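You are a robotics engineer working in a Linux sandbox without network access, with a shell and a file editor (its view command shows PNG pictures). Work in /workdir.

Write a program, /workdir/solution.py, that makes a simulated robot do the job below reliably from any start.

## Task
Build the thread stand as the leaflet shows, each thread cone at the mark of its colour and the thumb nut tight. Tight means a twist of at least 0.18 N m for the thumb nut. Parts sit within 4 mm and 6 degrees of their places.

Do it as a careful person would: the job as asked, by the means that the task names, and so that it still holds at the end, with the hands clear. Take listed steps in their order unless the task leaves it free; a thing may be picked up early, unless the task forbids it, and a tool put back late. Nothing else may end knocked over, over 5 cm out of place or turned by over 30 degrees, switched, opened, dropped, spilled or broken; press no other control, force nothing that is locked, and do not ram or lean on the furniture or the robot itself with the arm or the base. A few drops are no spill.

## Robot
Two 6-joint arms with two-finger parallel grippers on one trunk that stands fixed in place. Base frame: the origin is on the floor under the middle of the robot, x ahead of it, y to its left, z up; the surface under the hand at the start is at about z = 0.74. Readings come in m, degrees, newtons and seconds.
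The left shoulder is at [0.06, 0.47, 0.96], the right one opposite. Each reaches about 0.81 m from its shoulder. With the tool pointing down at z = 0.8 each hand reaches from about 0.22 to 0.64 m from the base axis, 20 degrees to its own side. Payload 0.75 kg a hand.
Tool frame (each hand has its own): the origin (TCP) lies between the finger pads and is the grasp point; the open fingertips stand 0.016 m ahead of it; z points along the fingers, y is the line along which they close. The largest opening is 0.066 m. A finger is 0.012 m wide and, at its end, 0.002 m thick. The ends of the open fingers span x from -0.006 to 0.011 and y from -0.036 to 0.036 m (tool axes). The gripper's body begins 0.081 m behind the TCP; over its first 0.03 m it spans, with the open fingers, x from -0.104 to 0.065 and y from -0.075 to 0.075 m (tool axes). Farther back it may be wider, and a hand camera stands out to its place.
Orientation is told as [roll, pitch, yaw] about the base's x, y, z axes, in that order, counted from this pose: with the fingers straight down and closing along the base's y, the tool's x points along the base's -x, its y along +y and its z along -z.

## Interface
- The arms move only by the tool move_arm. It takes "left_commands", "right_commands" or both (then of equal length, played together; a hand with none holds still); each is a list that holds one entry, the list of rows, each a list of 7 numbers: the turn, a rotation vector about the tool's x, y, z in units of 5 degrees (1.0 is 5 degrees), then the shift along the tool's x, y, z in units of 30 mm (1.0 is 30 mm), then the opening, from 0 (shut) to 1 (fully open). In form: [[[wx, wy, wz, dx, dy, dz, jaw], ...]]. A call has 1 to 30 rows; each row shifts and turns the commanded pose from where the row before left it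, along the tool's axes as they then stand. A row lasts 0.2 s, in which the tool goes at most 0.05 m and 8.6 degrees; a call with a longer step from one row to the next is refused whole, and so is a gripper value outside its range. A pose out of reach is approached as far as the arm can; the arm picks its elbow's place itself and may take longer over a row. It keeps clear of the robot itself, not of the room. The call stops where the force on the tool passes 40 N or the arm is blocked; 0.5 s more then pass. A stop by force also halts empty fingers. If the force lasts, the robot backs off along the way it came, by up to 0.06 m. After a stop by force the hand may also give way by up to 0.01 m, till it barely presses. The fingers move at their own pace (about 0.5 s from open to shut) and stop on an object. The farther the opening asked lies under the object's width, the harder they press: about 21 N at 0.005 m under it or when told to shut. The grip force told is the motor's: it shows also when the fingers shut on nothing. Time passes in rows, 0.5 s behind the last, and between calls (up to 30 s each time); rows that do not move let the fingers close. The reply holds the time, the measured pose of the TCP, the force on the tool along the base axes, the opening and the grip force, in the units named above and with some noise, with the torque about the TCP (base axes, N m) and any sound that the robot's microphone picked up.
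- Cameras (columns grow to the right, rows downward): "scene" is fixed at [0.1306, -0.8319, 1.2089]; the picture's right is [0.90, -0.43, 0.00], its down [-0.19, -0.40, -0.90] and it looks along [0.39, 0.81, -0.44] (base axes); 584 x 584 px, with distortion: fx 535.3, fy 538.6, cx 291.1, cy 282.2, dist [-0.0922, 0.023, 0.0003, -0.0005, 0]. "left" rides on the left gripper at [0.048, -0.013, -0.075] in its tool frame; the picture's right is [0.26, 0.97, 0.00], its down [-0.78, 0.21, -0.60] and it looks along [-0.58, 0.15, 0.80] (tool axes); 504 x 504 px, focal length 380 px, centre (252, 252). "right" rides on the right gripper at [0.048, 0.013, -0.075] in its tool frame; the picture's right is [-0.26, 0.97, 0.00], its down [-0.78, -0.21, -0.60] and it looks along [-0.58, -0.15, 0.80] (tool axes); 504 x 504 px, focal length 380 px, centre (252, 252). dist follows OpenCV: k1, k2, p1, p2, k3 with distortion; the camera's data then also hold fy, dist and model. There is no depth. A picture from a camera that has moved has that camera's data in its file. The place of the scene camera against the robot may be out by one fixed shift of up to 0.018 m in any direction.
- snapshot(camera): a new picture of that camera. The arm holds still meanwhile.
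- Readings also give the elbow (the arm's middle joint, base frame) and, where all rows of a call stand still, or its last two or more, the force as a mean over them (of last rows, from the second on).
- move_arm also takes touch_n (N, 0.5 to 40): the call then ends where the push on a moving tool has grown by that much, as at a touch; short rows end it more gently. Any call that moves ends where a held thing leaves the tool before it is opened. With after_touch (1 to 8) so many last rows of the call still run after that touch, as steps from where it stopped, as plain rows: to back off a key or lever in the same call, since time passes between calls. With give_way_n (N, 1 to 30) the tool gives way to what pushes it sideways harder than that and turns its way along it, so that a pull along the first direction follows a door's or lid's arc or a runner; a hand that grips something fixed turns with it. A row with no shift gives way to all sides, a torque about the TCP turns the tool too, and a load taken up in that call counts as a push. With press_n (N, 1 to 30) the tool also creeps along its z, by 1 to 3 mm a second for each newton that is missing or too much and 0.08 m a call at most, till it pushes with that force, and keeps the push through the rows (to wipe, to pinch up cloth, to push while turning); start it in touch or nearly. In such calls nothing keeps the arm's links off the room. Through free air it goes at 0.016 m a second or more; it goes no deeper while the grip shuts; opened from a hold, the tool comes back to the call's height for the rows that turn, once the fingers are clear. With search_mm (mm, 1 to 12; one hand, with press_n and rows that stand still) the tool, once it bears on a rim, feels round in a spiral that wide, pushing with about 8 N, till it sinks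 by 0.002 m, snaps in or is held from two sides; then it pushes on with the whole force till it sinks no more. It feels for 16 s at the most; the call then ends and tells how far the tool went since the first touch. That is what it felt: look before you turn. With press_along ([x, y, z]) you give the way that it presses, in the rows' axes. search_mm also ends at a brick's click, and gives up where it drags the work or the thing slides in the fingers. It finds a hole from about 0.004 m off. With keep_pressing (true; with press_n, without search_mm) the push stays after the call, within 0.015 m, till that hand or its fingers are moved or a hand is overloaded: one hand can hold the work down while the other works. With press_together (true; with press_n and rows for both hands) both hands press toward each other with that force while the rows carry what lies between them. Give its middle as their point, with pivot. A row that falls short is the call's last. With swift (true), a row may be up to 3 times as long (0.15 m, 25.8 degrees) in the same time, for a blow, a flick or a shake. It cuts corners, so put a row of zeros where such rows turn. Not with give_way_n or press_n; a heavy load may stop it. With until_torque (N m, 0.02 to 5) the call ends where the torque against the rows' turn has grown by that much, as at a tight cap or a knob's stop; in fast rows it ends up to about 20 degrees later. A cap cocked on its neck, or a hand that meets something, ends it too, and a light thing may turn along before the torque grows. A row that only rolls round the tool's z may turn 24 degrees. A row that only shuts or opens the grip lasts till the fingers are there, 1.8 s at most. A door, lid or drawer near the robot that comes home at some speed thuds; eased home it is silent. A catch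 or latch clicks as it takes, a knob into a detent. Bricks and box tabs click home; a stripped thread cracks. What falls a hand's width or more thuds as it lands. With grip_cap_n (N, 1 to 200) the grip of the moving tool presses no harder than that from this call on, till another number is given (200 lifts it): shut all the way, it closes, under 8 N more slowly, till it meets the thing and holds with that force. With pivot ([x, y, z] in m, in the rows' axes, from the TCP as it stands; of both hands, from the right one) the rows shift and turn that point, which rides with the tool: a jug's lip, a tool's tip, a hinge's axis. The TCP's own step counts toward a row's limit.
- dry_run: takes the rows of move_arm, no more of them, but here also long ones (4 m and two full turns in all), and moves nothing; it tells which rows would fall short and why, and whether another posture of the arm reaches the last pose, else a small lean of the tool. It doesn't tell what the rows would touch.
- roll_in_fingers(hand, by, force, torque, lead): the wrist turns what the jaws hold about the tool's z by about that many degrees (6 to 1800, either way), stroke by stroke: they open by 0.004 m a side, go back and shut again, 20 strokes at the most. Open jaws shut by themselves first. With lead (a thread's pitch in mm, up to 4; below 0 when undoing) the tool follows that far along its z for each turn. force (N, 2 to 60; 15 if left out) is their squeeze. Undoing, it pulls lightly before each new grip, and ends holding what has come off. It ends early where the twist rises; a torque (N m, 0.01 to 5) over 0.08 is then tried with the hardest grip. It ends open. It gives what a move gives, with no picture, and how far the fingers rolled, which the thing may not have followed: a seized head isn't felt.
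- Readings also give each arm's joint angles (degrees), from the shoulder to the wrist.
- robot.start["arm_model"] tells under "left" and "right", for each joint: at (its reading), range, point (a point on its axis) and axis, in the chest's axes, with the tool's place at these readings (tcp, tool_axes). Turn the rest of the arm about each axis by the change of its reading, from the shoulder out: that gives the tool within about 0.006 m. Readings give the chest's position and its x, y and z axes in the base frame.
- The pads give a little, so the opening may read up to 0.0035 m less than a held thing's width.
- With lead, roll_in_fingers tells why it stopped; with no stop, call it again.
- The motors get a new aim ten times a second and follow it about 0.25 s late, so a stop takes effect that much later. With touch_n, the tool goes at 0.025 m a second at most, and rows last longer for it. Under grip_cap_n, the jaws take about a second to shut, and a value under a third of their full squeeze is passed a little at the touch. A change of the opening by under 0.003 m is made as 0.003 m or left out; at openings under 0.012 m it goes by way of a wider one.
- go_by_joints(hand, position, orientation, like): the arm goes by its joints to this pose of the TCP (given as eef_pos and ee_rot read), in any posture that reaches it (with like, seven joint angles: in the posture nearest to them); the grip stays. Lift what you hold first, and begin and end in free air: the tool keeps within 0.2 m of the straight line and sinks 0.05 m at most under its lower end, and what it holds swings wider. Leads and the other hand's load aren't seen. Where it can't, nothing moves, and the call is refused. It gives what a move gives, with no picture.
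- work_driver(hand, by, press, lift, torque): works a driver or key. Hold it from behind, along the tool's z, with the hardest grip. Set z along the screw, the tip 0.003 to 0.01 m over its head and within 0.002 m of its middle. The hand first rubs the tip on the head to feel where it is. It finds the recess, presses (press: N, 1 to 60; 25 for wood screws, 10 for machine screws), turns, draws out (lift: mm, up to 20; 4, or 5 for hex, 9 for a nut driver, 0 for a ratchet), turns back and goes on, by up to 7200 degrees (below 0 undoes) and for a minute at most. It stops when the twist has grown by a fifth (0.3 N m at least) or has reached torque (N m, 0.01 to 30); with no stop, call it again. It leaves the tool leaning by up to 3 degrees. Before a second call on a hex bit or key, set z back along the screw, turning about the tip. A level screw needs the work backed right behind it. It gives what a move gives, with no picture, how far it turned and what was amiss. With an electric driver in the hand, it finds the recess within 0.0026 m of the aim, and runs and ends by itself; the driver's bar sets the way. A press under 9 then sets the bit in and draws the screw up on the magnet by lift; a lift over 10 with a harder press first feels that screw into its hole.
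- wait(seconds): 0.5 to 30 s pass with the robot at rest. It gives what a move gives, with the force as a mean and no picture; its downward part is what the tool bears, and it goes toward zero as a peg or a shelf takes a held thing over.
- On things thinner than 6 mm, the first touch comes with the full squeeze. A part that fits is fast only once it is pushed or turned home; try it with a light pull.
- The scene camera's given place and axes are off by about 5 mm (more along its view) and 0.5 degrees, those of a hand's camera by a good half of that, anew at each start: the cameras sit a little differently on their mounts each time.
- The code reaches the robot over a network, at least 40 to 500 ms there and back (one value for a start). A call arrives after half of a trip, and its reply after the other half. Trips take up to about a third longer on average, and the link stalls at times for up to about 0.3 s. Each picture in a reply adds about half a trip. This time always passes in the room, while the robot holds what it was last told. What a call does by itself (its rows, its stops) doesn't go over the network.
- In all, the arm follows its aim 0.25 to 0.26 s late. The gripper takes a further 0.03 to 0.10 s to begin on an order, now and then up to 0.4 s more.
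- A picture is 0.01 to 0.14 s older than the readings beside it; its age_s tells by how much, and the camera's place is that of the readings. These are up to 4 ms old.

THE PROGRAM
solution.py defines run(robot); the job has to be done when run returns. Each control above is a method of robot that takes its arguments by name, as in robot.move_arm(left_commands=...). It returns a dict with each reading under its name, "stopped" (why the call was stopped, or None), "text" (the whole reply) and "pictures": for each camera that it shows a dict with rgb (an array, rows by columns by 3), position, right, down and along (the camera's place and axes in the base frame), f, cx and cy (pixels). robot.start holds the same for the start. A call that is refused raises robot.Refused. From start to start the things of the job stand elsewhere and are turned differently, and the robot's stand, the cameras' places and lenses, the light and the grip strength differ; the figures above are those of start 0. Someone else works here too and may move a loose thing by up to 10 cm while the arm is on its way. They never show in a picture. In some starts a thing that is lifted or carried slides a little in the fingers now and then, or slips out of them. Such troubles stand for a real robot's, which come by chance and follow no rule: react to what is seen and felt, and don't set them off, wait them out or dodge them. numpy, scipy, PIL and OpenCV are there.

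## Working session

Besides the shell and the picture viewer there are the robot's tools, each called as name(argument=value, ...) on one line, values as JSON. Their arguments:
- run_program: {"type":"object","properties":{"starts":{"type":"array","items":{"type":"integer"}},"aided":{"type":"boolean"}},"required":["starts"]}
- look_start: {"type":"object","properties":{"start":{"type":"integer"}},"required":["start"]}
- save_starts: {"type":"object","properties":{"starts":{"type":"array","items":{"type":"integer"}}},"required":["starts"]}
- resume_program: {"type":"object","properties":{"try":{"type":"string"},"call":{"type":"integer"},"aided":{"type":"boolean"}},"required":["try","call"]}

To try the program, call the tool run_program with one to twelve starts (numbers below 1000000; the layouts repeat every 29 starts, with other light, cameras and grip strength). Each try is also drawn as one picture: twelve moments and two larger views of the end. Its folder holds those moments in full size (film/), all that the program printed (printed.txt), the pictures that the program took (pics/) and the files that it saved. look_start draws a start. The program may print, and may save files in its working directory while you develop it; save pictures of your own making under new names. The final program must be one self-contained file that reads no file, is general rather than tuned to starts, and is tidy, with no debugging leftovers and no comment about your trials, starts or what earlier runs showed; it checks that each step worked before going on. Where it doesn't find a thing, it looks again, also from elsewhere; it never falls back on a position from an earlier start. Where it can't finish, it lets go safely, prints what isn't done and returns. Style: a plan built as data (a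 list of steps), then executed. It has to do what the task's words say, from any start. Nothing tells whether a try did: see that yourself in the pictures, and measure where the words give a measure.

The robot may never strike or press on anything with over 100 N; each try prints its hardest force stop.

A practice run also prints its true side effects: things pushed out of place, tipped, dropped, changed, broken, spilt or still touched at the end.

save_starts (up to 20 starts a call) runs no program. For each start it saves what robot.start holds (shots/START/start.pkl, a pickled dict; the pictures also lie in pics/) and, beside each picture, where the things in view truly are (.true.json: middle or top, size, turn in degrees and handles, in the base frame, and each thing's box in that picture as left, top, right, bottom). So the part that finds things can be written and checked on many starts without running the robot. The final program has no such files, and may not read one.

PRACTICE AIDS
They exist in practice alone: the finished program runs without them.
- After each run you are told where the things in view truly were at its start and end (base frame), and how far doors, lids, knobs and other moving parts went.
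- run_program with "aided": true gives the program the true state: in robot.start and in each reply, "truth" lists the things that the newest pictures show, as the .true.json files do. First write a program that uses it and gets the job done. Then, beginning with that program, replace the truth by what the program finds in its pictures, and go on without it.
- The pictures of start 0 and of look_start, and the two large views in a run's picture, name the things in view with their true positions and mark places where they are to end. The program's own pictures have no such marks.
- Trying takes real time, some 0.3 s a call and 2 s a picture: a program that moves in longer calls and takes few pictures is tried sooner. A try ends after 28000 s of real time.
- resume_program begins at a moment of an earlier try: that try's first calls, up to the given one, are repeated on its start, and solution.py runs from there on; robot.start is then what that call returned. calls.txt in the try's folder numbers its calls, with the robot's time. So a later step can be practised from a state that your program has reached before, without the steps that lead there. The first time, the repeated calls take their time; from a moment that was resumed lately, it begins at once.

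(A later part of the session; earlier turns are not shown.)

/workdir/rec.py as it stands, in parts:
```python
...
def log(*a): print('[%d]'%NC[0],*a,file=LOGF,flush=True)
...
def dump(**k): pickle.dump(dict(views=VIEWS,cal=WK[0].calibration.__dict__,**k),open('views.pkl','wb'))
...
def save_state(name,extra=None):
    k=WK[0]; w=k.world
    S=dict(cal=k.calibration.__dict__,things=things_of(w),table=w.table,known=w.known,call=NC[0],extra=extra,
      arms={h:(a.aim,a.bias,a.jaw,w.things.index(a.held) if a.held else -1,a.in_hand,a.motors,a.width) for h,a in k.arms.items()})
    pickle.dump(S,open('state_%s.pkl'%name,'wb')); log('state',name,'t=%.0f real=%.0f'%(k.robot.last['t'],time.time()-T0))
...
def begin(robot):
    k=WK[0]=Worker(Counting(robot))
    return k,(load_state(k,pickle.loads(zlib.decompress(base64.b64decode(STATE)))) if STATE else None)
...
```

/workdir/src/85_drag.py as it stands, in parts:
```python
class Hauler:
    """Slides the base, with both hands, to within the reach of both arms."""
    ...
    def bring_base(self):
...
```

```bash
cd /workdir && cat src/50_world.py src/60_find.py src/65_watch.py
```

```text
# ------------------------------------------------------------------ the table, and ways through it

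@dataclass(eq=False)
class Thing:
    kind: Kind
    pose: np.ndarray
    host: object = None      # the rack or the base, if it sits in one
    held: bool = False

    @property
    def place(self):
        return self.pose[:3, 3]

    @property
    def middle(self):
        return carry(self.pose, UP * self.kind.top / 2)

    @property
    def upright(self):
        return self.pose[2, 2] > 0.97


class World:
    """What stands where, and collision-free ways for the arms."""

    def __init__(self):
        self.things, self.table, self.known = [], None, False

    def all(self, name):
        return [thing for thing in self.things if thing.kind.name == name]

    def one(self, name):
        return self.all(name)[0]

    def group(self, thing):
        """A thing and all that sits in it."""
        return [other for other in self.things if thing in (other, other.host)]

    def shape_of(self, thing):
        shape = Shape()
        for member in self.group(thing):
            shape.add(member.kind.shape, inv(thing.pose) @ member.pose)
        return shape

    def shift(self, thing, pose):
        move = pose @ inv(thing.pose)
        for member in self.group(thing):
            member.pose = move @ member.pose

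    def solids_of(self, things):
        return [solid for thing in things if not thing.held for solid in thing.kind.shape.solids_at(thing.pose)]

    def solids(self, skip=()):
        """All that an arm could hit. Until the parts are known, the room that they may take counts too."""
        solids = [box((-1, -1, 0), (1.5, 1, TABLE - 5 * MM)), box((-0.5, -0.8, 0), (0.195, 0.8, 0.825))]
        if not self.known:
            solids += [box((0, -1, 0), (1, 1, 0.89))]
        if not self.all('leaflet'):
            solids += [box((0.52, -0.25, 0), (1, 0.36, 1.02))]
        back, left = (0.72, 0.59) if self.table is None else self.table[1]
        solids += [box((back, -1, 0), (2, 1, 2)), box((-1, left, 0), (2, 2, 2))]
        return solids + self.solids_of(thing for thing in self.things if thing not in skip)

    def on_table(self, points, margin=0.0):
        least, most = self.table
        return ((points[..., :2] > least + margin) & (points[..., :2] < most - margin)).all(-1)

    def room(self, hand, path, balls, skip=()):
        """The least clearance of the arm at each point of a path."""
        every = np.concatenate([arm_balls(hand, q, balls) for q in path])
        return clearance(every, self.solids(skip)).reshape(len(path), -1).min(1)

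    def route(self, arm, goal):
        """A path from where the arm is to the joint angles `goal`, slow where room is scarce."""
        hand, balls, start = arm.hand, arm.balls(), arm.q
        ends = [forward(hand, q)[0] for q in (start, goal)]

        def rise(T, height):
            """The way straight up from T, drawing in where the reach runs out."""
            way = []
            for dz in np.arange(height - T[2, 3], 0.004, -0.02)[::-1]:
                up = raised(T, dz)
                w = wrist_of(hand, up)
                up[:2, 3] -= unit(w[:2]) * max(0, norm(w[:2]) - np.sqrt(REACH ** 2 - w[2] ** 2))
                way.append(joints_for(hand, up))
            return way

        lowest, best = min(T[2, 3] for T in ends), None
        for height, via in [(h, []) for h in (0, lowest + 0.03, 0.9, 0.94, 0.98, 1.02, 1.06, 1.11, 1.16)] + \
                           [(h, [arm.home]) for h in (1.0, 1.06, 1.14)]:
            corners = [start, *rise(ends[0], height), *via, *rise(ends[1], height)[::-1], goal]
            path = [a + (b - a) * t for a, b in zip(corners, corners[1:])
                    for t in np.linspace(0, 1, int(abs(b - a) @ JOINT_LEVERS / 0.012) + 2)[1:]]
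            path = [start] + path
            room = self.room(hand, path, balls)
            way = np.r_[0, np.cumsum(abs(np.diff(path, axis=0)) @ JOINT_LEVERS)]
            need = np.minimum(0.02, np.minimum(room[0] - MM + 0.04 * way, room[-1] - MM + 0.04 * (way[-1] - way)))
            spare = (room - need).min() - (min(q[4] for q in path) < 9 * DEG)
            if best is None or spare > best[0] and room.min() >= best[1].min() - MM:
                best = spare, room, way, path
            if spare >= 0:
                break
        spare, room, way, path = best
        if spare < -0.5 or room.min() < min(0, room[0], room[-1]) - 2 * MM:
            raise Trouble(f'no free way for the {hand} arm')
        rows = np.r_[0, np.cumsum(np.diff(way) / np.clip(room[1:], 0.012, 0.05))]
        ticks = np.linspace(0, rows[-1], int(rows[-1]) + 2)[1:]
        return list(np.transpose([np.interp(ticks, rows, joint) for joint in np.transpose(path)])) + [goal]

    def go(self, arm, pose):
        arm.follow(self.route(arm, joints_for(arm.hand, pose)))

    def go_home(self, arm):
        if abs(arm.q - arm.home).max() > 5 * DEG:
            arm.follow(self.route(arm, arm.home))

    def screens(self, skip=()):
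        return [(t.kind.shape, t.pose) for t in self.things if t not in skip]

    def viewpoints(self, arm, target, distance, rng, steep=65 * DEG, skip=(), count=150):
        """Free poses of the tool from which its camera sees a point, the most fitting first."""
        hand, mount, found = arm.hand, camera_mount(arm.hand), []
        for _ in range(count):
            swing, tilt = rng.uniform(-60, 60) * DEG, rng.uniform(-30, 45) * DEG
            far = distance * rng.uniform(0.9, 1.5)
            T = tool_pose(target, bearing(hand, target) + swing, tilt)
            sight = T[:3, :3] @ mount[:3, :3] @ unit(np.array([0, -0.27, 1]))
            T[:3, 3] -= T[:3, :3] @ mount[:3, 3] + sight * far
            q = reachable(hand, T)
            if q is not None:
                cost = 2 * abs(np.arcsin(-sight[2]) - steep) + 2 * far / distance + 0.3 * abs(swing)
                found.append((cost + rng.uniform(0, 0.5), T, q))
        balls = arm.balls(FULL_OPENING)
        for _, T, q in sorted(found, key=lambda item: item[0]):
            eye = (T @ mount)[:3, 3]
            if self.room(hand, [q], balls)[0] > 0.015 and not any(
                    shape.hides(carry(inv(pose), eye), carry(inv(pose), target[None]))[0]
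                    for shape, pose in self.screens(skip)):
                yield T


# ------------------------------------------------------------------ finding things

ON_TABLE = spread(10, 1.0, 0.3, 8)
FOUND = 0.55             # share of a part's edges that has to show where they are expected
PITCH = 3 * MM


def locate(view, shape, guess, off=12 * MM, cov=ON_TABLE):
    """Fits a part that is expected within `off` of a guess."""
    reach = int(np.clip(off * view.focal[0] / norm(view.pose[:3, 3] - guess[:3, 3]), 6, 60))
    return Fit(view, shape, guess, cov, view.sweep(shape, guess, reach)[0])


def confirm(views, shape, guess, off=12 * MM, cov=ON_TABLE):
    """Fits a part in the pictures that show most of it; gives their mean support and its pose."""
    sizes = [view.outline(shape, guess)[4].sum() for view in views]
    fits = [locate(views[i], shape, guess, off, cov) for i in np.argsort(sizes)[::-1][:3]
            if sizes[i] > max(14, 0.45 * max(sizes))]
    if not fits:
        return 0.0, guess
    best = max(fits, key=lambda fit: fit.count * fit.support)
    supports = [Fit(fit.view, shape, best.pose, spread(2, 1, 0.3, 1)).support for fit in fits]
    return float(np.mean(sorted(supports)[-2:])), best.pose


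def hunches(views, kind, area, count, foot=TABLE, yaws=None, solids=None):
    """Poses at which a map of the table, as drawn from the pictures, shows a part's colour and cross-section."""
    span = int(norm(kind.shape.data[:, :2], axis=1).max() / PITCH) + 5
    xs, ys = (np.arange(a - 5 * PITCH, b + 5 * PITCH, PITCH) for a, b in zip(*area))
    grid = cells(xs, ys, foot + kind.level * MM)
    total, seen = np.zeros((2, len(grid)))
    for view in views:
        framed = view.frames(grid)
        sight = view.pose[:3, 3] - grid[framed]
        weight = ramp(unit(sight)[:, 2], 0.35, 0.7) / (sight ** 2).sum(1)
        total[framed] += weight * sample(view.paint(kind.paint), view.project(grid[framed]))
        seen[framed] += weight
    painted = ((total + 0.1) / (seen + 0.5)).reshape(len(xs), -1).astype(np.float32)
    if yaws is None:
        yaws = np.arange(0, 2 * np.pi / kind.turns, min(2 / span, 0.4)) if kind.turns else [0]
    offsets, scores = np.arange(-span, span + 1) * PITCH, []
    for yaw in yaws:
        spots = cells(offsets, offsets, kind.level * MM) @ rot_z(yaw)
        away = clearance(np.c_[spots, np.zeros(len(spots))], solids or kind.shape.solids).reshape(len(offsets), -1)
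        inside, ring = away <= 0, (away > 4 * MM) & (away < 12 * MM)
        scores.append(cv2.filter2D(painted, -1, np.float32(inside / inside.sum() - ring / ring.sum())))
    best, score, found = np.argmax(scores, 0), np.max(scores, 0), []
    score[:5] = score[-5:] = score[:, :5] = score[:, -5:] = 0
    while len(found) < count and score.max() > 0.12:
        i, j = np.unravel_index(score.argmax(), score.shape)
        found.append(frame([xs[i], ys[j], foot], rot_z(yaws[best[i, j]])))
        score[np.hypot(*np.ogrid[-i:len(xs) - i, -j:len(ys) - j]) < 7] = 0
    return found


def fit_base(view, guess, reach=40):
    """Fits the base in a picture whose camera may still be off by some degrees."""
    shape, eye, axis, best = KINDS['base'].shape, view.pose[:3, 3], view.pose[:3, 2], None
    for depth, roll in [(d, r) for d in (0, -0.012, 0.012) for r in (0, -3, 3)]:
        start = nudged(frame(eye), np.r_[axis * depth, axis * roll * DEG]) @ frame(-eye) @ guess
        start = view.sweep(shape, start, reach, 2, level=False)[0]
        fit = Fit(view, shape, guess, spread(30, 1, 0.1, 8), start, (8, 6, 5, 4, 3, 2, 1.5, 1.2, 1.2))
        if best is None or fit.support > best.support:
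            best = fit
        if best.support > 0.82:
            break
    return best


def search_base(view):
    shape = KINDS['base'].shape
    grid = cells(np.arange(0.28, 0.7, 0.06), np.arange(-0.2, 0.33, 0.06), TABLE)
    grid = grid[view.frames(grid + 12 * MM * UP)]
    found = [view.sweep(shape, frame(p, rot_z(yaw * DEG)), 40, 2.5) for p in grid for yaw in range(-15, 16, 6)]
    found = [item for item in found if view.outline(shape, item[0])[4].sum() > 120]
    fits = [fit_base(view, pose, 12) for pose, _ in sorted(found, key=lambda item: -item[1])[:4]]
    return max(fits, key=lambda fit: fit.support, default=None)


def table_outline(views):
    """The corners of the rectangle in which the pictures show wood."""
    xs, ys = np.arange(0.1, 1.0, 0.004), np.arange(-0.75, 0.85, 0.004)
    grid = cells(xs, ys, TABLE)
    votes, seen = np.zeros(len(grid)), np.zeros(len(grid))
    for view in views:
        shown = view.frames(grid) & (unit(view.pose[:3, 3] - grid)[:, 2] > 0.4)
        votes += shown * (sample(view.paint('wood') * ramp(view.light, -0.75, -0.5), view.project(grid)) - 0.45)
        seen += shown
    wood = (votes / np.maximum(seen, 1)).reshape(len(xs), len(ys))

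    def best_run(values, profile):
        total = np.cumsum(profile)
        end = np.argmax(total - np.minimum.accumulate(total))
        return values[np.argmin(total[:end + 1])] + 0.002, values[end] + 0.002

    front, back = best_run(xs, wood[:, (abs(ys) > 0.2) & (abs(ys) < 0.5)].sum(1))
    right, left = best_run(ys, wood[(xs > front) & (xs < back)].sum(0) + 0.1 * (abs(ys) < 0.3) * len(xs))
    return np.array([front, right]), np.array([back, left])



class Watch:
    """Finds the things with the hand cameras, and keeps the world up to date."""

    SURVEY = [(0.33, 0.14, 0), (0.33, 0.42, 0), (0.52, 0.38, 0.08), (0.64, 0.46, 0.03), (0.68, 0.3, 0.03), (0.5, 0.24, 0)]

    def __init__(self, world, arms, calibration):
        self.world, self.arms, self.calibration = world, arms, calibration
        self.rng, self.views = np.random.default_rng(0), []

    def look_at(self, arm, target, distance, steep=68 * DEG, skip=()):
        """A list of one picture of a point, or an empty one if the arm has no sight of it."""
        pose = next(self.world.viewpoints(arm, target, distance, self.rng, steep, skip), None)
        if pose is None:
            return []
        self.use(arm)
        self.world.go(arm, pose)
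        return [arm.look()]

    def use(self, arm):
        """Makes room for an arm."""
        for other in self.arms.values():
            if other is not arm:
                self.world.go_home(other)

    def nearer(self, point):
        return self.arms['left' if point[1] > 0 else 'right']

    def calibrate(self, arm, pictures):
        """Pictures the base from the poses that tell most about the arm's errors."""
        calibration, world, hand, good = self.calibration, self.world, arm.hand, 0
        self.use(arm)
        for _ in range(pictures + 8):
            if calibration.sightings:
                base = world.one('base').pose
                poses = [pose for y in (-0.06, 0, 0.06) for pose in islice(world.viewpoints(
                    arm, carry(base, [-0.02, y, 0.02]), 0.26, self.rng, self.rng.uniform(35, 85) * DEG,
                    world.all('base')), 15)]
            else:
                middle = np.array([0.47, 0.07, TABLE]) + self.rng.uniform(-0.03, 0.03, 3)
                poses = list(islice(world.viewpoints(arm, middle, 0.28, self.rng), 1))
            if not poses:
                continue
            world.go(arm, max(poses, key=lambda pose: np.linalg.slogdet(
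                calibration.doubt(hand, joints_for(hand, pose)) + 4 * calibration.SCATTER)[1]))
            view = arm.look()
            calibration.add_fingers(hand, view.picture)
            calibration.place(view).screens = world.screens(world.all('base'))
            fit = fit_base(view, base, 55) if calibration.sightings else None
            if fit is None or fit.support < 0.75:
                fit = search_base(view)
            if fit and fit.support > 0.75:
                calibration.add(hand, view.motors, fit)
                if not world.all('base'):
                    world.things.append(Thing(KINDS['base'], fit.pose))
                world.shift(world.one('base'), calibration.base())
                self.views.append(view)
                good += 1
            if good == pictures:
                return
        raise Trouble(f'the {hand} camera does not find the base')

    def survey(self):
        """Finds the table's edges and everything on it."""
        world, fresh = self.world, []
        for hand, arm in self.arms.items():
            for x, y, z in self.SURVEY:
                fresh += self.look_at(arm, np.array([x, y * SIDE[hand] + 0.03, TABLE + z]), 0.33)
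        views = [self.calibration.place(view) for view in self.views] + fresh
        world.table = table_outline(fresh)
        for _ in range(10):
            for kind in KINDS.values():
                while kind.stands and len(world.all(kind.name)) < kind.count and self.enter(views, kind):
                    pass
            missing = [kind for kind in KINDS.values() if len(world.all(kind.name)) < kind.count]
            if not missing:
                world.known, self.views = True, []
                return
            for kind in (missing[0], missing[-1]):
                views += self.look_where_unseen(views, world.table, kind)
        raise Trouble('not found: ' + ', '.join(kind.name for kind in missing))

    def look_where_unseen(self, views, area, kind):
        """One more picture, of the free part of an area that the pictures so far show least."""
        grid = cells(*(np.arange(a + 0.03, b - 0.02, 0.02) for a, b in zip(*area)), TABLE + kind.level * MM)
        grid = grid[self.world.on_table(grid, 0.02)]
        grid = grid[clearance(np.c_[grid, np.zeros(len(grid))], self.world.solids_of(self.world.things)) > 0.01]
        seen = np.zeros(len(grid))
        for view in views:
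            view.screens = self.world.screens()
            sight = view.pose[:3, 3] - grid
            seen += view.shows(grid) * ramp(unit(sight)[:, 2], 0.4, 0.7) * ramp(norm(sight, axis=1), 0.6, 0.4)
        near = np.exp(-(norm(grid[:, None] - grid, axis=2) / 0.08) ** 2)
        target = grid[np.argmax(near @ 0.3 ** seen * self.rng.uniform(0.7, 1, len(grid)))]
        return self.look_at(self.nearer(target), target, 0.28, self.rng.uniform(55, 85) * DEG)

    def enter(self, views, kind):
        """Adds one more thing of a kind to the world, if the pictures show one."""
        world = self.world
        things = [Thing(kind, np.eye(4))]
        if kind.name == 'rack':
            things += [Thing(KINDS[name], frame(np.array([0, y, RACK_FLOOR]) * MM), things[0])
                       for name, y, _ in RACK_HOLES]
        world.things += things
        if not self.spot(views, things[0], world.table):
            del world.things[-len(things):]
        return things[0] in world.things

    def guesses(self, views, thing, area):
        kind, group = thing.kind, self.world.group(thing)
        if kind.name == 'leaflet':
            return hunches(views, kind, (area[0] + [0.2, 0.3], area[1] - [0.1, 0.3]), 4,
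                           yaws=np.arange(-16, 17) * DEG, solids=[box((0, -0.21, -1), (0.012, 0.21, 1))])
        if kind.name == 'rack':
            tops = [(pose[:3, 3], inv(mast.pose) @ thing.pose) for mast in group if mast.kind.paint == 'black'
                    for pose in hunches(views, mast.kind, area, 4, TABLE + RACK_FLOOR * MM, [0])]
            return [frame(p, rot_z(yaw_of(thing.pose) + yaw * DEG)) @ seat
                    for yaw in (0, -6, 6, -12, 12) for p, seat in tops]
        return hunches(views, kind, area, 5 + 3 * kind.count)

    def spot(self, views, thing, area):
        """Moves a thing to where the pictures show one like it, apart from all other things."""
        world, group = self.world, self.world.group(thing)
        shape, best = world.shape_of(thing), (FOUND, None)
        others = world.solids_of(other for other in world.things if other not in group)
        for view in views:
            view.screens = world.screens(group)
        core = np.array([[*solid.pose[:3, 3], solid.half.min() / 2] for solid in shape.solids])
        for guess in self.guesses(views, thing, area):
            if clearance(carry_balls(guess, core), others).min() > 0:
                support, pose = confirm(views, shape, guess)
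                if support > best[0] and clearance(carry_balls(pose, core), others).min() > 0:
                    best = support, pose
            if best[0] > 0.8:
                break
        if best[1] is not None:
            world.shift(thing, best[1])
        return best[1] is not None

    def fit(self, view, thing, off=8 * MM):
        """Fits a thing that stands on the table, with all that sits in it, near its last place."""
        world = self.world
        view.screens = world.screens(world.group(thing))
        guess = levelled(thing.pose) if thing.upright else thing.pose
        fit = locate(view, world.shape_of(thing), guess, off)
        if fit.support > FOUND and fit.count > 14:
            world.shift(thing, fit.pose)
            return True
        return False

    def fit_held(self, view, arm):
        """Measures how a part sits between the fingers."""
        own = copy(view)
        own.pose, own.doubt, own.screens = self.calibration.mount(arm.hand), self.calibration.SCATTER, []
        shift = lever(arm.in_hand[:3, 3] - PAD)
        cov = shift @ np.diag(np.r_[np.array([1.5, 0.3, 2]) * MM, np.array([0.7, 3, 1]) * DEG] ** 2) @ shift.T
        fit = Fit(own, arm.held.kind.shape, arm.in_hand, cov, reaches=(10, 7, 5, 3, 2, 1.5))
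        if fit.support > FOUND:
            arm.in_hand = fit.pose
        arm.held.pose = arm.pose @ arm.in_hand
        return fit.support > FOUND

    def search(self, thing):
        """Looks for a thing that is not at its last place: first around it, then farther off."""
        world, last = self.world, thing.place.copy()
        skip, world.known = world.group(thing), False
        try:
            for span, pictures in ((0.13, 4), (0.3, 6), (1.0, 12)):
                area = np.maximum(last[:2] - span, world.table[0]), np.minimum(last[:2] + span, world.table[1])
                views = self.look_at(self.nearer(last), last, 0.28, skip=skip)
                for _ in range(pictures):
                    if self.spot(views, thing, area):
                        return
                    views += self.look_where_unseen(views, area, thing.kind)
        finally:
            world.known = True
        raise Trouble(f'the {thing.kind.name} is not to be found')
```

```bash
cd /workdir && cat src/70_grasp.py src/80_work.py src/85_drag.py
```

```text
# ------------------------------------------------------------------ choosing grips

TILTS = np.array([0, 10, 20, 28, 35, 42, 50, 60, 70]) * DEG
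HOVER = 0.05
Grip = namedtuple('Grip', 'cost tool')


def alike(kind, pose):
    """All poses in which a part looks as it does in this one."""
    turns = kind.turns or 24
    return [pose @ frame(R=rot_z(2 * np.pi * k / turns)) for k in range(turns)]


def opening_for(kind):
    return min(kind.width * MM + 0.014, FULL_OPENING)


def tool_on(kind, pose, tilt, side):
    """The tool as it grips a part, with the fingertips just clear of the table."""
    pad = PAD * [kind.name != 'thumb nut', 1, 1]
    tool = pose @ tool_pose(UP * kind.grip * MM, side, tilt) @ frame(-pad)
    lowest = carry(tool, np.concatenate(finger_hulls(kind.width * MM)))[:, 2].min()
    return raised(tool, max(0, TABLE + 1.5 * MM - lowest))


class Planner:
    """Chooses arms, grips and places to put things down."""

    def __init__(self, world):
        self.world = world

    def easiest(self, hand, tools, lift, balls, skip):
        """Of some tool poses, the one that the arm works at best, from there up to `lift` above it."""
        options, best = [], Grip(np.inf, None)
        for tool in tools:
            path = [reachable(hand, tool)]
            path += [reachable(hand, raised(tool, lift))] if path[0] is not None else []
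            if path[-1] is not None:
                stretch = max(norm(wrist_of(hand, raised(tool, h))) for h in (0, lift))
                cost = (np.arccos(np.clip(-tool[2, 2], -1, 1)) / (30 * DEG) + abs(path[0][3]) / (50 * DEG)
                        + abs(path[0][5]) / (150 * DEG) + ramp(stretch, 0.56, REACH) + ramp(stretch, 0.3, 0.2))
                options.append((cost, tool, path))
        for cost, tool, path in sorted(options, key=lambda option: option[0]):
            if cost >= best.cost:
                break
            room = self.world.room(hand, path, balls, skip).min()
            cost += 3 * ramp(room, 9 * MM, 2 * MM) * (tool[2, 3] > TABLE + 0.03 or room < 4 * MM)
            if room > 2 * MM and cost < best.cost:
                best = Grip(cost, tool)
        return best

    def grips(self, thing, pose, lift=HOVER, only=None):
        """The best tool pose for each way (hand, tilt, side) to hold a part that has this pose."""
        kind, grips = thing.kind, {}
        balls = body_balls(opening_for(kind))
        sides = np.arange(4 if kind.turns == 1 else 1) * np.pi / 2
        for way in only or product(SIDE, TILTS, sides):
            hand, tilt, side = way
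            if norm(pose[:3, 3] - shoulder(hand)) < 0.9:
                tools = [tool_on(kind, turned, tilt, side) for turned in alike(kind, pose)]
                grip = self.easiest(hand, tools, lift, balls, [thing])
                if grip.tool is not None:
                    grips[way] = grip
        return grips

    @staticmethod
    def match(here, there):
        """The way to hold a part that suits two places best, and its cost."""
        return min(((here[way].cost + there[way].cost, way) for way in here if way in there),
                   default=(np.inf, None))

    def spots(self, thing, keep_out=()):
        """Free places for a part on the table."""
        world, kind = self.world, thing.kind
        others = world.solids_of(other for other in world.things if other is not thing) + list(keep_out)
        balls, spots = kind.shape.balls(0), []
        for p in cells(*(np.arange(a + 0.04, b - 0.03, 0.03) for a, b in zip(*world.table)), TABLE):
            for yaw in np.arange(8 if kind.turns == 1 else 1) * np.pi / 4:
                placed = carry_balls(frame(p, rot_z(yaw)), balls)
                if norm(p - thing.place) > 0.05 and world.on_table(placed, 0.02).all():
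                    room = clearance(placed, others).min()
                    if room > 0.02:
                        spots.append((frame(p, rot_z(yaw)), room))
        return spots

    def stopover(self, thing, here, there, keep_out=()):
        """A place to put a part down, and how to hold it, such that it can best be taken on from there."""
        spots, best = self.spots(thing, keep_out), (np.inf, None, None)
        for first, second in product({way[0] for way in here}, {way[0] for way in there} or SIDE):
            def bother(spot):
                far = max(norm((spot[0][:3, 3] - shoulder(hand))[:2]) for hand in (first, second))
                return max(far, 0.45) - 2 * min(spot[1], 0.05) + 0.2 * norm(spot[0][:3, 3] - thing.place)

            ways = {way for way in here if way[0] == first} | {way for way in there if way[0] == second}
            for pose, room in sorted(spots, key=bother)[:40 if thing.kind.turns == 1 else 10]:
                between = self.grips(thing, pose, only=ways)
                cost, way = self.match(here, between)
                cost += min(self.match(between, there)[0], 20 + 20 * norm(pose[:3, 3] - shoulder(second)))
                cost += 2 * ramp(room, 0.05, 0.02)
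                if cost < best[0]:
                    best = cost, pose, way
        if best[1] is None:
            raise Trouble(f'no place to put the {thing.kind.name} down')
        return best[1:]

    def release_pose(self, arm, pose, lift):
        """The tool pose at which the held part has this pose, or one like it."""
        kind = arm.held.kind
        tools = [turned @ inv(arm.in_hand) for turned in alike(kind, pose)]
        tool = self.easiest(arm.hand, tools, lift, body_balls(opening_for(kind)), [arm.held]).tool
        if tool is None:
            raise Trouble(f'the {kind.name} cannot be brought to its place as it is held')
        return tool


# ------------------------------------------------------------------ the work

# A part's place in the base's frame (mm): where its foot ends, where it first meets its mate, and the push (N).
Seat = namedtuple('Seat', 'x y z entry push')
NUT_REACH, DRAG_FORCE = 0.53, 16.0


def seat_for(name, boss=0):
    if name in ('lower mast', 'upper mast', 'guide arm', 'thumb nut'):
        return Seat(*SOCKET, *{'lower mast': (12, SOCKET_TOP, 8), 'upper mast': (107, 147, 8),
                               'guide arm': (204, 239, 6), 'thumb nut': (226, 239, 3)}[name])
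    return Seat(*BOSSES[boss], *{'pin': (12, BOSS_TOP, 8), 'plate': (BOSS_TOP, 112, 4)}.get(name, (40.8, 112, 5)))


class Worker:
    """Picks parts up, puts them down and fits them."""

    HOPS = [(0, 0)] + [(r * np.cos(a), r * np.sin(a)) for r, n in ((2, 4), (3.5, 6)) for a in np.arange(n) * 2 * np.pi / n]

    def __init__(self, robot):
        self.robot, self.calibration, self.world = robot, Calibration(), World()
        self.arms = {hand: Arm(robot, hand, self.calibration) for hand in SIDE}
        self.watch, self.planner = Watch(self.world, self.arms, self.calibration), Planner(self.world)

    @property
    def base(self):
        return self.world.one('base')

    def look_around(self):
        for arm in self.arms.values():
            arm.go_home_by_joints()
        for arm in self.arms.values():
            self.watch.calibrate(arm, 6)
        self.watch.survey()

    def seat_pose(self, seat, base=None):
        return (self.base.pose if base is None else base) @ frame(np.array(seat[:3]) * MM)

    def pick(self, thing, way, tool):
        """Grips a part in the given way and lifts it."""
        world, watch, kind, arm = self.world, self.watch, thing.kind, self.arms[way[0]]
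        watch.use(arm)
        arm.jaw = 1.0
        world.go(arm, raised(tool, HOVER))
        last = thing.place.copy()
        if not watch.fit(arm.look(), thing.host or thing, 10 * MM):
            watch.search(thing.host or thing)
            raise Trouble(f'the {kind.name} was not at its place')
        tool = min((tool_on(kind, turned, *way[1:]) for turned in alike(kind, thing.pose)),
                   key=lambda option: norm(gap(option, tool)[3:]))
        arm.jaw = opening_for(kind) / FULL_OPENING
        arm.settle(raised(tool, 0.6 * HOVER), PAD, 2 * MM, 5 * MM, 2 * DEG)
        arm.line(raised(tool, 3 * MM))
        arm.settle(tool, PAD, 1.2 * MM, 1.0 * MM, 1.2 * DEG, 5)
        before = arm.pose
        arm.grip(0, 5)
        if abs(arm.width - kind.width * MM + 1.5 * MM) > 4 * MM:
            arm.grip(opening_for(kind))
            arm.line(raised(tool, HOVER))
            raise Trouble(f'the fingers missed the {kind.name}')
        arm.in_hand = inv(before) @ thing.pose
        arm.in_hand[1, 3] -= carry(arm.in_hand, UP * kind.grip * MM)[1]
        arm.held, thing.held, thing.host = thing, True, None
        arm.line(raised(arm.pose, HOVER), 6 * MM, free=False)
        return arm

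    def let_go(self, arm, lift):
        thing = arm.held
        thing.pose = arm.pose @ arm.in_hand
        arm.grip(opening_for(thing.kind), 4)
        arm.held, thing.held = None, False
        arm.line(raised(arm.pose, lift), 8 * MM)
        arm.grip(FULL_OPENING)

    def put_down(self, arm, pose):
        thing = arm.held
        self.world.go(arm, raised(self.planner.release_pose(arm, pose, HOVER), 0.6 * HOVER))
        self.watch.fit_held(arm.look(), arm)
        tool = self.planner.release_pose(arm, pose, HOVER)
        arm.settle(raised(tool, 6 * MM), arm.in_hand[:3, 3], 3 * MM, 2 * MM, 1.2 * DEG)
        arm.line(raised(tool, -1.5 * MM), 2 * MM, free=False)
        self.let_go(arm, HOVER)
        if not self.watch.fit(arm.look(), thing):
            self.watch.search(thing)

    def fetch(self, thing, pose, lift, level=False):
        """Picks a part up such that it can be brought to a pose, if need be by way of a stopover."""
        planner = self.planner
        there = {way: grip for way, grip in planner.grips(thing, pose, lift).items() if not (level and way[1])}
        for _ in range(4):
            here = planner.grips(thing, thing.pose)
            cost, way = planner.match(here, there)
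            if way and (cost < 8 or not thing.kind.stands):
                return self.pick(thing, way, here[way].tool)
            if not (here and there and thing.kind.stands):
                break
            spot, way = planner.stopover(thing, here, there)
            self.put_down(self.pick(thing, way, here[way].tool), spot)
        raise Trouble(f'the {thing.kind.name} cannot be reached')

    def hover(self, arm, seat):
        """Holds a part over its place, measures both, and gives the pose that the part is to end in."""
        depth = (seat.entry - seat.z) * MM
        tool = self.planner.release_pose(arm, self.seat_pose(seat), depth + 0.02)
        self.world.go(arm, raised(tool, depth + 0.02))
        view = arm.look()
        self.watch.fit_held(view, arm)
        self.watch.fit(view, self.base, 4 * MM)
        return self.planner.release_pose(arm, self.seat_pose(seat), depth + 0.01) @ arm.in_hand

    def thread(self, arm, pose, depth):
        """Gets the held part's foot into or onto its mate, which it meets `depth` above its end pose."""
        foot, back = arm.in_hand[:3, 3], inv(arm.in_hand)
        for hop in self.HOPS:
            over = nudged(pose, np.r_[np.array(hop) * MM, depth + 3 * MM, 0, 0, 0])
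            arm.settle(over @ back, foot)
            arm.line(raised(over, -12 * MM) @ back, 2 * MM, free=False)
            if carry(arm.pose, foot)[2] < pose[2, 3] + depth - 5.5 * MM:
                return
            arm.line(raised(over, 2 * MM) @ back, 4 * MM, free=False)
        raise Trouble(f'the {arm.held.kind.name} does not go in')

    def press(self, arm, tool, force):
        """Pushes down along the held part's axis, and lets up again."""
        wrench = np.r_[-force * UP, np.cross(tool[:3, :3] @ arm.in_hand[:3, 3], -force * UP)]
        q = joints_for(arm.hand, tool)
        arm.follow([q] * 10, False, np.r_[np.linspace(0.15, 1, 7), 1, 1, 1][:, None] * wrench)
        reached = arm.pose
        arm.follow([arm.q] * 3, False, np.array([[0.6], [0.3], [0]]) * wrench)
        return reached

    def mount(self, thing, seat):
        depth = (seat.entry - seat.z) * MM
        arm = self.fetch(thing, self.seat_pose(seat), depth + 0.025)
        pose = self.hover(arm, seat)
        self.thread(arm, pose, depth)
        tool = pose @ inv(arm.in_hand)
        arm.line(tool, 5 * MM, free=False)
        self.press(arm, tool, seat.push)
        self.let_go(arm, max(HOVER, depth + 0.02))
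        thing.pose, thing.host = pose, self.base
        arm.look()


class Hauler:
    """Slides the base, with both hands, to within the reach of both arms."""

    def __init__(self, worker):
        self.worker, self.robot, self.arms = worker, worker.robot, worker.arms
        self.world, self.watch, self.planner, self.base = worker.world, worker.watch, worker.planner, worker.base

    def way_for_base(self):
        """Poses along which the base slides to where the right hand stands upright over its socket."""
        world, start = self.world, levelled(self.base.pose)
        x = max(world.table[0][0] + 0.076, 0.29)
        ahead = x + SOCKET[0] * MM - shoulder('right')[0]
        goal = frame([x, min(shoulder('right')[1] + np.sqrt(NUT_REACH ** 2 - ahead ** 2), 0.0), TABLE])
        fixed, balls, ways = world.solids_of(world.all('rack')), self.base.kind.shape.balls(0), []
        for first in (0, 0.5, 1):
            corners = [start, nudged(start, gap(start, goal) * [first, 0, 0, 0, 0, first]), goal]
            way = [start] + [nudged(a, gap(a, b) * t) for a, b in zip(corners, corners[1:])
                             for t in np.linspace(0, 1, int(norm(gap(a, b)[:3]) / 0.008) + 1)[1:]]
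            room = min(clearance(carry_balls(pose, balls), fixed).min() for pose in way[3:] + [goal])
            ways.append((min(room, 0.03), -first, way))
        return max(ways)[2]

    def grips_on_base(self, way):
        """For each hand, the tool's pose on an outer boss, in the base's frame."""
        world, grips = self.world, {}
        loose = [thing for thing in world.things if thing.kind.width and not thing.host]
        for hand, boss in zip(SIDE, BOSSES[::3]):
            options = []
            for tilt, side in product(TILTS, np.arange(-90, 91, 15) * DEG):
                tool = tool_pose(np.array([*boss, 24]) * MM, side, tilt) @ frame(-PAD)
                costs = [self.planner.easiest(hand, [pose @ tool], HOVER, body_balls(0.04), loose + [self.base]).cost
                         for pose in way[::8] + way[-1:]]
                if clearance(carry_balls(tool, body_balls(0.04)), self.base.kind.shape.solids).min() > -1.5 * MM:
                    options.append((max(costs), tilt, side, tool))
            cost, _, _, grips[hand] = min(options)
            if cost == np.inf:
                raise Trouble(f'the {hand} hand cannot reach the base')
        return grips

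    def in_the_way(self, way, grips):
        """The loose parts that the base or the hands would meet."""
        swept = [solid for pose in way for solid in self.base.kind.shape.solids_at(pose)[:1]]
        hands = np.concatenate([arm_balls(hand, joints_for(hand, pose @ tool), body_balls(0.045))
                                for hand, tool in grips.items() for pose in way[::2] + way[-1:]])
        return [thing for thing in self.world.things if thing.kind.width and not thing.host and (
            clearance(carry_balls(thing.pose, thing.kind.shape.balls(0)), swept).min() < 0.015
            and clearance(carry_balls(thing.pose, thing.kind.shape.balls(0)), swept[4:]).min() < 0.015
            or clearance(hands, self.world.solids_of([thing])).min() < 0.012)]

    def clear_way(self, way, grips):
        """Sets aside what is in the base's way, where it will be easy to take later."""
        planner = self.planner
        keep_out = [Solid(pose, np.array([0.075, 0.175, 0.1]), False) for pose in way[::2] + way[-1:]]
        for _ in range(12):
            things = self.in_the_way(way, grips)
            if not things:
                return
            options = [(thing, planner.grips(thing, thing.pose)) for thing in things]
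            thing, here = min(options, key=lambda item: min((grip.cost for grip in item[1].values()), default=np.inf))
            seat = seat_for(thing.kind.name, 1 if thing.place[1] > 0 else 2)
            there = planner.grips(thing, self.worker.seat_pose(seat, way[-1]), (seat.entry - seat.z + 25) * MM)
            spot, how = planner.stopover(thing, here, there, keep_out)
            self.worker.put_down(self.worker.pick(thing, how, here[how].tool), spot)
        raise Trouble('the way of the base is not clear')

    def take_boss(self, arm, grip):
        arm.jaw = 1.0
        self.world.go(arm, raised(self.base.pose @ grip, HOVER))
        if not self.watch.fit(arm.look(), self.base):
            raise Trouble('the base was not at its place')
        tool = self.base.pose @ grip
        arm.jaw = 0.04 / FULL_OPENING
        arm.settle(raised(tool, 0.6 * HOVER), PAD, 2 * MM, 5 * MM, 2 * DEG)
        arm.line(raised(tool, 3 * MM))
        arm.settle(tool, PAD, 1.5 * MM, 1.5 * MM, 1.5 * DEG, 4)
        arm.grip(0, 5)
        if abs(arm.width - 0.0225) > 4 * MM:
            raise Trouble('the fingers missed the base')

    def move_both(self, aims):
        rows = {hand + '_commands': [arm.rows(aims[hand], 2)[0]] for hand, arm in self.arms.items()}
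        reply = self.robot.move_arm(**rows)
        for hand, arm in self.arms.items():
            arm.note(reply, aims[hand][-1])
        if reply['stopped']:
            raise Trouble(f"the arms were stopped: {reply['stopped']}")

    def drag(self, way):
        """Slides the base with both hands. The soft arms pull ahead by what friction holds back."""
        holds = {hand: inv(way[0]) @ arm.pose for hand, arm in self.arms.items()}
        pulls, extras = ({hand: np.zeros(6) for hand in SIDE} for _ in range(2))
        for k in list(range(1, len(way), 3)) + [len(way) - 1] * 2:
            poses, aims = (way[k:k + 3] + way[-1:] * 3)[:3], {}
            for hand, arm in self.arms.items():
                heading = unit((poses[-1] @ holds[hand] - way[k - 1] @ holds[hand])[:3, 3])
                pull = np.r_[DRAG_FORCE / 2 * heading, 0, 0, 0] + extras[hand]
                aims[hand] = arm.aims([joints_for(hand, pose @ holds[hand]) for pose in poses],
                                      np.linspace(pulls[hand], pull, 4)[1:])
                pulls[hand] = pull
            self.move_both(aims)
            for hand, arm in self.arms.items():
                J = jacobian(hand, arm.q)[:2]
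                lag = (poses[-1] @ holds[hand] - arm.pose)[:2, 3]
                extras[hand][:2] = np.clip(extras[hand][:2] + 0.4 * np.linalg.solve(J / STIFFNESS @ J.T, lag), -10, 10)
        self.move_both({hand: arm.aims([arm.q] * 4, np.linspace(pulls[hand], 0, 5)[1:])
                        for hand, arm in self.arms.items()})
        left, right = (carry(arm.pose, PAD) for arm in self.arms.values())
        line = left - right
        self.world.shift(self.base, frame([*(left + right)[:2] / 2, TABLE], rot_z(np.arctan2(-line[0], line[1])))
                         @ frame([-BOSSES[0][0] * MM, 0, 0]))

    def bring_base(self):
        way = self.way_for_base()
        grips = self.grips_on_base(way)
        self.clear_way(way, grips)
        for hand, arm in self.arms.items():
            self.world.go_home(arm)
        for hand, arm in self.arms.items():
            self.take_boss(arm, grips[hand])
        self.drag(self.way_for_base())
        for arm in self.arms.values():
            arm.grip(0.04, 4)
        for arm in self.arms.values():
            arm.line(raised(arm.pose, HOVER))
            arm.grip(FULL_OPENING)
        for arm in self.arms.values():
            self.watch.calibrate(arm, 3)
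```

```bash
cd /workdir && cat mk.py rec.py e11.py e12.py dev.py t21.py
```

```text
# python mk.py script.py [run state]  -> solution.py
import sys,glob,base64,zlib,pickle
src=''.join(open(f).read() for f in sorted(glob.glob('/workdir/src/*.py')))
st=''
if len(sys.argv)>2:
    f=glob.glob(f'/workdir/runs/{sys.argv[2]}*/state_{sys.argv[3]}.pkl')[0]; b=open(f,'rb').read(); st=base64.b64encode(zlib.compress(b)).decode(); print(f,'call',pickle.loads(b)['call'])
open('/workdir/solution.py','w').write(src+'\nSTATE=%r\n'%st+open('/workdir/rec.py').read()+open(sys.argv[1]).read())
compile(open('/workdir/solution.py').read(),'s','exec')

import pickle,time,traceback,base64,zlib
np.set_printoptions(precision=1,suppress=True,linewidth=200)
VIEWS=[]; TAG=['']; LOGF=open('dev.txt','w'); NC=[0]; T0=time.time()
def log(*a): print('[%d]'%NC[0],*a,file=LOGF,flush=True)
U6=np.array([MM]*3+[DEG]*3)
_look=Arm.look
def _rec(self):
    v=_look(self); w=WK[0].world
    VIEWS.append(dict(tag=TAG[0],hand=self.hand,pic=dict(v.picture,rgb=cv2.imencode('.png',v.picture['rgb'])[1]),pose=v.pose,doubt=v.doubt,width=self.width,mount=self.calibration.mount(self.hand),tool=self.pose,motors=self.motors,
      held=self.held and self.held.kind.name,in_hand=self.in_hand,things=things_of(w),call=NC[0])); v.n=len(VIEWS)-1; return v
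Arm.look=_rec
WK=[None]
def things_of(w): return [(t.kind.name,t.pose,w.things.index(t.host) if t.host else -1,t.held) for t in w.things]
def dump(**k): pickle.dump(dict(views=VIEWS,cal=WK[0].calibration.__dict__,**k),open('views.pkl','wb'))
class Counting:
    def __init__(s,r): s.r=r; s.start=r.start; s.Refused=r.Refused; s.last=r.start
    def __getattr__(s,n):
        def f(**k):
            NC[0]+=1; o=getattr(s.r,n)(**k)
            if 'left_eef_pos' in o: s.last=o
            if o.get('stopped'): log('STOPPED',n,o['stopped'])
            if 'out of reach' in o.get('text',''): log('CLIPPED',o['text'][:200])
            for l in o.get('text','').split('\n'):
                if 'sound' in l.lower() or 'heard' in l.lower(): log('SOUND',l[:200])
            return o
        return f
def save_state(name,extra=None):
    k=WK[0]; w=k.world
    S=dict(cal=k.calibration.__dict__,things=things_of(w),table=w.table,known=w.known,call=NC[0],extra=extra,
      arms={h:(a.aim,a.bias,a.jaw,w.things.index(a.held) if a.held else -1,a.in_hand,a.motors,a.width) for h,a in k.arms.items()})
    pickle.dump(S,open('state_%s.pkl'%name,'wb')); log('state',name,'t=%.0f real=%.0f'%(k.robot.last['t'],time.time()-T0))
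def load_state(k,S):
    w=k.world; k.calibration.__dict__.update(S['cal']); w.table,w.known=S['table'],S['known']; NC[0]=S['call']
    w.things[:]=[Thing(KINDS[n],p,None,h) for n,p,_,h in S['things']]
    for t,(_,_,i,_) in zip(w.things,S['things']): t.host=w.things[i] if i>=0 else None
    for h,a in k.arms.items():
        a.aim,a.bias,a.jaw,i,a.in_hand,a.motors,a.width=S['arms'][h]; a.held=w.things[i] if i>=0 else None
    return S['extra']
def trace(cls,name,f):
    old=getattr(cls,name)
    def new(self,*a,**k):
        pre=f(self,None,True,*a,**k)
        try: r=old(self,*a,**k)
        except Trouble as e: log('  trouble in',name,':',e); raise
        f(self,r,(pre,),*a,**k); return r
    setattr(cls,name,new)
FITS=[]
_fi=Fit.__init__
def _fit(self,*a,**k): _fi(self,*a,**k); FITS[:]=[self]
Fit.__init__=_fit
def t_fit(s,r,p,view,thing,*a):
    if p is True: return thing.pose
    log('  fit',thing.kind.name,'v%d'%view.n,r,'sup %.2f n %d'%(FITS[0].support,FITS[0].count),gap(p[0],FITS[0].pose)/U6)
def t_held(s,r,p,view,arm):
    if p is True: return arm.in_hand
    log('  held v%d'%view.n,r,'sup %.2f n %d'%(FITS[0].support,FITS[0].count),gap(p[0],FITS[0].pose)/U6,'sd',np.sqrt(np.diag(FITS[0].cov))/U6)
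def t_pick(s,r,p,thing,way,tool):
    if p is True: TAG[0]='pick '+thing.kind.name; log('pick',thing.kind.name,way[0],'tilt %d side %d'%(round(way[1]/DEG),way[2]/DEG),thing.place/MM,'q',joints_for(way[0],tool)/DEG)
    else: log('  width %.1f'%(r.width/MM),'in hand',r.in_hand[:3,3]/MM)
def t_settle(s,r,p,goal,*a,**k):
    if p is True: return NC[0]
    log('  settle',NC[0]-p[0],'calls miss %.1f'%(r/MM),gap(s.pose,goal)/U6)
def t_line(s,r,p,goal,*a,**k):
    if p is not True: log('  line short',gap(s.pose,goal)/U6,'F',np.array(s.reply[s.hand+'_force']))
def t_press(s,r,p,arm,tool,force):
    if p is not True: log('  press',force,'short',gap(r,tool)/U6,'after',gap(arm.pose,tool)/U6)
trace(Watch,'fit',t_fit); trace(Watch,'fit_held',t_held); trace(Worker,'pick',t_pick); trace(Arm,'settle',t_settle); trace(Arm,'line',t_line); trace(Worker,'press',t_press)
def begin(robot):
    k=WK[0]=Worker(Counting(robot))
    return k,(load_state(k,pickle.loads(zlib.decompress(base64.b64decode(STATE)))) if STATE else None)
def t_both(s,r,p,aims):
    if p is not True: log('  both',*[np.r_[a.pose[:3,3]/MM,a.width/MM,a.reply[h+'_force']] for h,a in s.arms.items()])
trace(Hauler,'move_both',t_both)
def t_follow(s,r,p,path,*a,**k):
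    if p is True: return s.q
    if len(path)==1 and DEEP: log('     step asked',(path[0]-p[0])/DEG*10,'got',(s.q-p[0])/DEG*10,'bias',s.bias/DEG*10)
DEEP=False
trace(Arm,'follow',t_follow)
def run(robot):
    k,_=begin(robot)
    try:
        k.look_around(); save_state('survey')
        log([(t.kind.name,(t.place[:2]/MM).round().tolist()) for t in k.world.things])
    except Exception: log(traceback.format_exc())
    dump()
def run(robot):
    k,_=begin(robot); w=k.world
    try:
        k.mount(w.all('pin')[0],Seat(*BOSSES[3],12,BOSS_TOP,12)); save_state('pin')
    except Exception: log(traceback.format_exc())
    dump()
import glob,pickle,json,sys,time
for f in sorted(glob.glob('/workdir/src/*.py')): exec(compile(open(f).read(),f,'exec'))
from mont import mont
np.set_printoptions(precision=3,suppress=True,linewidth=200)
def campose(p): 
    U,_,V=np.linalg.svd(np.array([p['right'],p['down'],p['along']]).T); return frame(p['position'],U@V)
def draw(view,items,crop=None,z=2):
    im=cv2.resize(view.rgb[...,::-1].clip(0,255).astype('uint8'),None,fx=z,fy=z,interpolation=cv2.INTER_CUBIC)
    for k,(sh,T) in enumerate(items):
        for u in view.outline(sh,T)[1]:
            cv2.circle(im,tuple(np.int32(((u+.5)*z-.5)*8)),5,[(0,255,0),(255,0,255),(0,255,255),(255,255,0)][k%4],-1,cv2.LINE_AA,3)
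    if crop:
        c=np.int32(view.project(np.array(crop[0]))*z); r=crop[1]*z; c=np.clip(c,r,im.shape[0]-r)
        im=im[c[1]-r:c[1]+r,c[0]-r:c[0]+r]
    return im[::-1,::-1].copy() if not view.dist.any() else im
def shots(log):
    out=[]
    for t,r in pickle.load(open(log,'rb')):
        if 'left_eef_pos' in r: last=r
        if t.startswith('snap'):
            h=t.split()[1]; out.append((h,last,r['pictures'][h],r.get('truth')))
    return out
def refine(build,g,obs,sig,iters=4,cov=spread(5,5,3,3),reach=2.0,names=None):
    """obs: list of [view,pose]; refines shape parameters g (mm) with prior sig"""
    g=np.array(g,float); g0=g.copy(); sig=np.maximum(np.broadcast_to(sig,g.shape),1e-4); G=[o[1] for o in obs]
    for it in range(iters):
        sh=build(g); D=[]
        for i in range(len(g)):
            for e in (1e-3,-1e-3):
                s2=build(g+e*np.eye(len(g))[i])
                if len(s2.data)==len(sh.data): break
            D.append((s2.data[:,:3]-sh.data[:,:3])/e)
        D=np.array(D); H=np.diag(1/sig**2); b=(g0-g)/sig**2; sup=[]
        for o,gs in zip(obs,G):
            v=o[0]; f=Fit(v,sh,gs,cov,o[1],(reach+1,reach,1.5)); o[1]=T=f.pose; sup.append(f.support)
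            idx=sh.seen_from(carry(inv(T),v.pose[:3,3])); idx=idx[v.shows(carry(T,sh.data[idx,:3]))]
            P,uv,n,pa,w=v.outline(sh,T)
            if len(uv)<8: continue
            off,wo=v.edges(uv,n,pa,reach)
            gr=np.stack([((v.project(P+1e-5*e)-uv)*n).sum(1)/1e-5 for e in np.eye(3)],1)
            J=np.c_[gr,np.cross(P-T[:3,3],gr)]; K=((D[:,idx]@T[:3,:3].T)*gr).sum(2).T
            w=w*wo**2/(1+(off/(reach*.6))**2)**2
            sft=lever(gs[:3,3]-v.pose[:3,3]); pr=inv(cov+sft@v.doubt@sft.T)
            A=inv(J.T@(J*w[:,None])+pr); C=K.T@(J*w[:,None])
            H+=K.T@(K*w[:,None])-C@A@C.T; b+=K.T@(w*off)-C@A@(J.T@(w*off)+pr@gap(T,gs))
        g=g+np.linalg.solve(H,b)
    sd=np.sqrt(np.diag(inv(H)))
    print('support %.2f'%np.mean(sup),' '.join('%s=%.2f(%.2f)'%(n,a,b) for n,a,b in zip(names.split(',') if names else range(99),g,sd)))
    return g
def plot(series,xl,yl,w=440,h=300,title='',line=False):
    im=np.full((h,w,3),255,np.uint8); f=lambda x,y:(int((x-xl[0])/(xl[1]-xl[0])*(w-1)),int((yl[1]-y)/(yl[1]-yl[0])*(h-1)))
    st=10**np.floor(np.log10((yl[1]-yl[0])/2.5)); st*=5 if (yl[1]-yl[0])/st>14 else 1
    for y in np.arange(np.ceil(yl[0]/st)*st,yl[1],st): cv2.line(im,f(xl[0],y),f(xl[1],y),(215,)*3); cv2.putText(im,'%g'%round(y,3),f(xl[0],y),0,.35,(90,)*3)
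    cv2.line(im,f(0,yl[0]),f(0,yl[1]),(215,)*3); cv2.putText(im,title,(40,14),0,.5,(0,0,0))
    for k,(x,y) in enumerate(series):
        c=[(0,0,220),(220,0,0),(0,150,0),(0,150,220),(200,0,200),(0,0,0)][k%6]; P=[f(a,b) for a,b in zip(x,y)]
        for p in P: cv2.circle(im,p,2,c,-1)
        if line: cv2.polylines(im,[np.int32(P)],False,c,1)
    return im
def load(run):
    D=pickle.load(open(glob.glob(f'/workdir/runs/{run}*/views.pkl')[0],'rb'))
    return D
def view_of(d):
    v=View(dict(d['pic'],rgb=cv2.imdecode(d['pic']['rgb'],1)),d['pose'],d['doubt'],finger_mask(d['mount'],d['width'],5)); v.tag=d['tag']; v.d=d; v.hand=d['hand']; v.motors=d['motors']; return v
def tri(obs):
    A=np.zeros((3,3)); b=np.zeros(3)
    for v,uv in obs: r=v.ray(uv); M=np.eye(3)-np.outer(r,r); A+=M; b+=M@v.pose[:3,3]
    p=np.linalg.solve(A,b); return (p-[0,0,TABLE])/MM,round(max(norm(v.project(p)-uv) for v,uv in obs),1)
import copy
def moved(s,T):
    s=copy.deepcopy(s); R=T[:3,:3]; s.data[:,:3]=carry(T,s.data[:,:3])
    for i in (3,6,9,12): s.data[:,i:i+3]=s.data[:,i:i+3]@R.T
    s.blocks=[(f@R.T,o+(f@R.T)@T[:3,3]) for f,o in s.blocks]; return s
def fitpart(build,names,g,sig,views,T,psig=(5,5,4,.01,.01,.01),reaches=(5,4,3,2,1.5),crop=70,z=3,mid=.02):
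    n=len(g); G=np.r_[g,np.zeros(6)]; U=[MM]*3+[DEG]*3
    b=lambda G:moved(build(G[:n]),nudged(frame(R=T[:3,:3]),G[n:]*U))
    for v in views: v.doubt=spread(.3,.3,.05,.05)
    import io,contextlib
    for r in reaches:
        with contextlib.redirect_stdout(io.StringIO()) as o: G=refine(b,G,[[v,frame(T[:3,3])] for v in views],np.r_[np.broadcast_to(sig,n),psig],2,spread(.01,.01,.001,.001),r,names+',x,y,z,lx,ly,yaw')
    print(o.getvalue(),end=''); P=nudged(T,G[n:]*U)
    return [draw(v,[(build(G[:n]),P)],(carry(P,[0,0,mid]),crop),z) for v in views]
def load_views(run):
    D=load(run); cal=Calibration(); cal.__dict__.update(D['cal'])
    for d in D['views']: d['pose']=cal.camera(d['hand'],d['motors'])[0]; d['doubt']=cal.doubt(d['hand'],d['motors']); d['mount']=cal.mount(d['hand'])
    return D,cal,[view_of(d) for d in D['views']]
def world_of(d):
    w=World(); w.things=[Thing(KINDS[n],p,None,h) for n,p,_,h in d['things']]
    for t,(_,_,i,_) in zip(w.things,d['things']): t.host=w.things[i] if i>=0 else None
    for t in w.things:
        if t.held: t.pose=d['tool']@d['in_hand']
    return w
def show(run,idx=None,z=1,cols=4,s=1,over=True,out='v/a.png'):
    D=load(run); ims=[]
    for i in (range(len(D['views'])) if idx is None else idx):
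        d=D['views'][i]; v=view_of(d); w=world_of(d); items=[]
        if over:
            items=[(w.shape_of(t),t.pose) for t in w.things if t.host is None and t.kind.name!='leaflet']
        im=draw(v,items,z=z); cv2.putText(im,'%d %s'%(i,d['tag']),(5,15),0,.5,(255,255,255)); ims.append(im)
    mont(ims,out,cols,s)
from dev import *
class R: start=pickle.load(open('shots/0/start.pkl','rb'))
def worker(run,name):
    S=pickle.load(open(glob.glob(f'runs/{run}*/state_{name}.pkl')[0],'rb')); k=Worker(R); w=k.world
    k.calibration.__dict__.update(S['cal']); w.table,w.known=S['table'],S['known']
    w.things[:]=[Thing(KINDS[n],p,None,h) for n,p,_,h in S['things']]
    for t,(_,_,i,_) in zip(w.things,S['things']): t.host=w.things[i] if i>=0 else None
    return k
if __name__=='__main__':
  for run in ('014_start0','014_start20'):
    k=worker(run,'survey'); t0=time.time(); H=Hauler(k); way=H.way_for_base(); print(len(way),way[-1][:2,3],way[len(way)//2][:2,3]); g=H.grips_on_base(way); print({h:np.degrees([np.arccos(-T[2,2]),yaw_of(T)]) for h,T in g.items()},time.time()-t0)
    def pick(thing,how,tool): print(' park',thing.kind.name,thing.place,how[0],np.degrees(how[1:])); return thing
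    def put(thing,spot): print('   to',spot[:2,3],yaw_of(spot)/DEG,time.time()-t0); thing.pose=spot
    k.pick,k.put_down=pick,put; H.clear_way(way,g)
```

```bash
cd /workdir && cat > e13.py <<'EOF'
def run(robot):
    k,_=begin(robot); w=k.world
    try:
        Hauler(k).bring_base(); save_state('dragged')
    except Exception: log(traceback.format_exc())
    dump()
EOF
python mk.py e13.py 014_start0 survey; ls runs | tail -5; ls runs/015*
```

```text
/workdir/runs/014_start0/state_survey.pkl call 61
013_start20
013_start27
014_start0
014_start20
015_start0
calls.txt
dev.txt
film
film.png
pics
printed.txt
solution.py
state_pin.pkl
views.pkl
```

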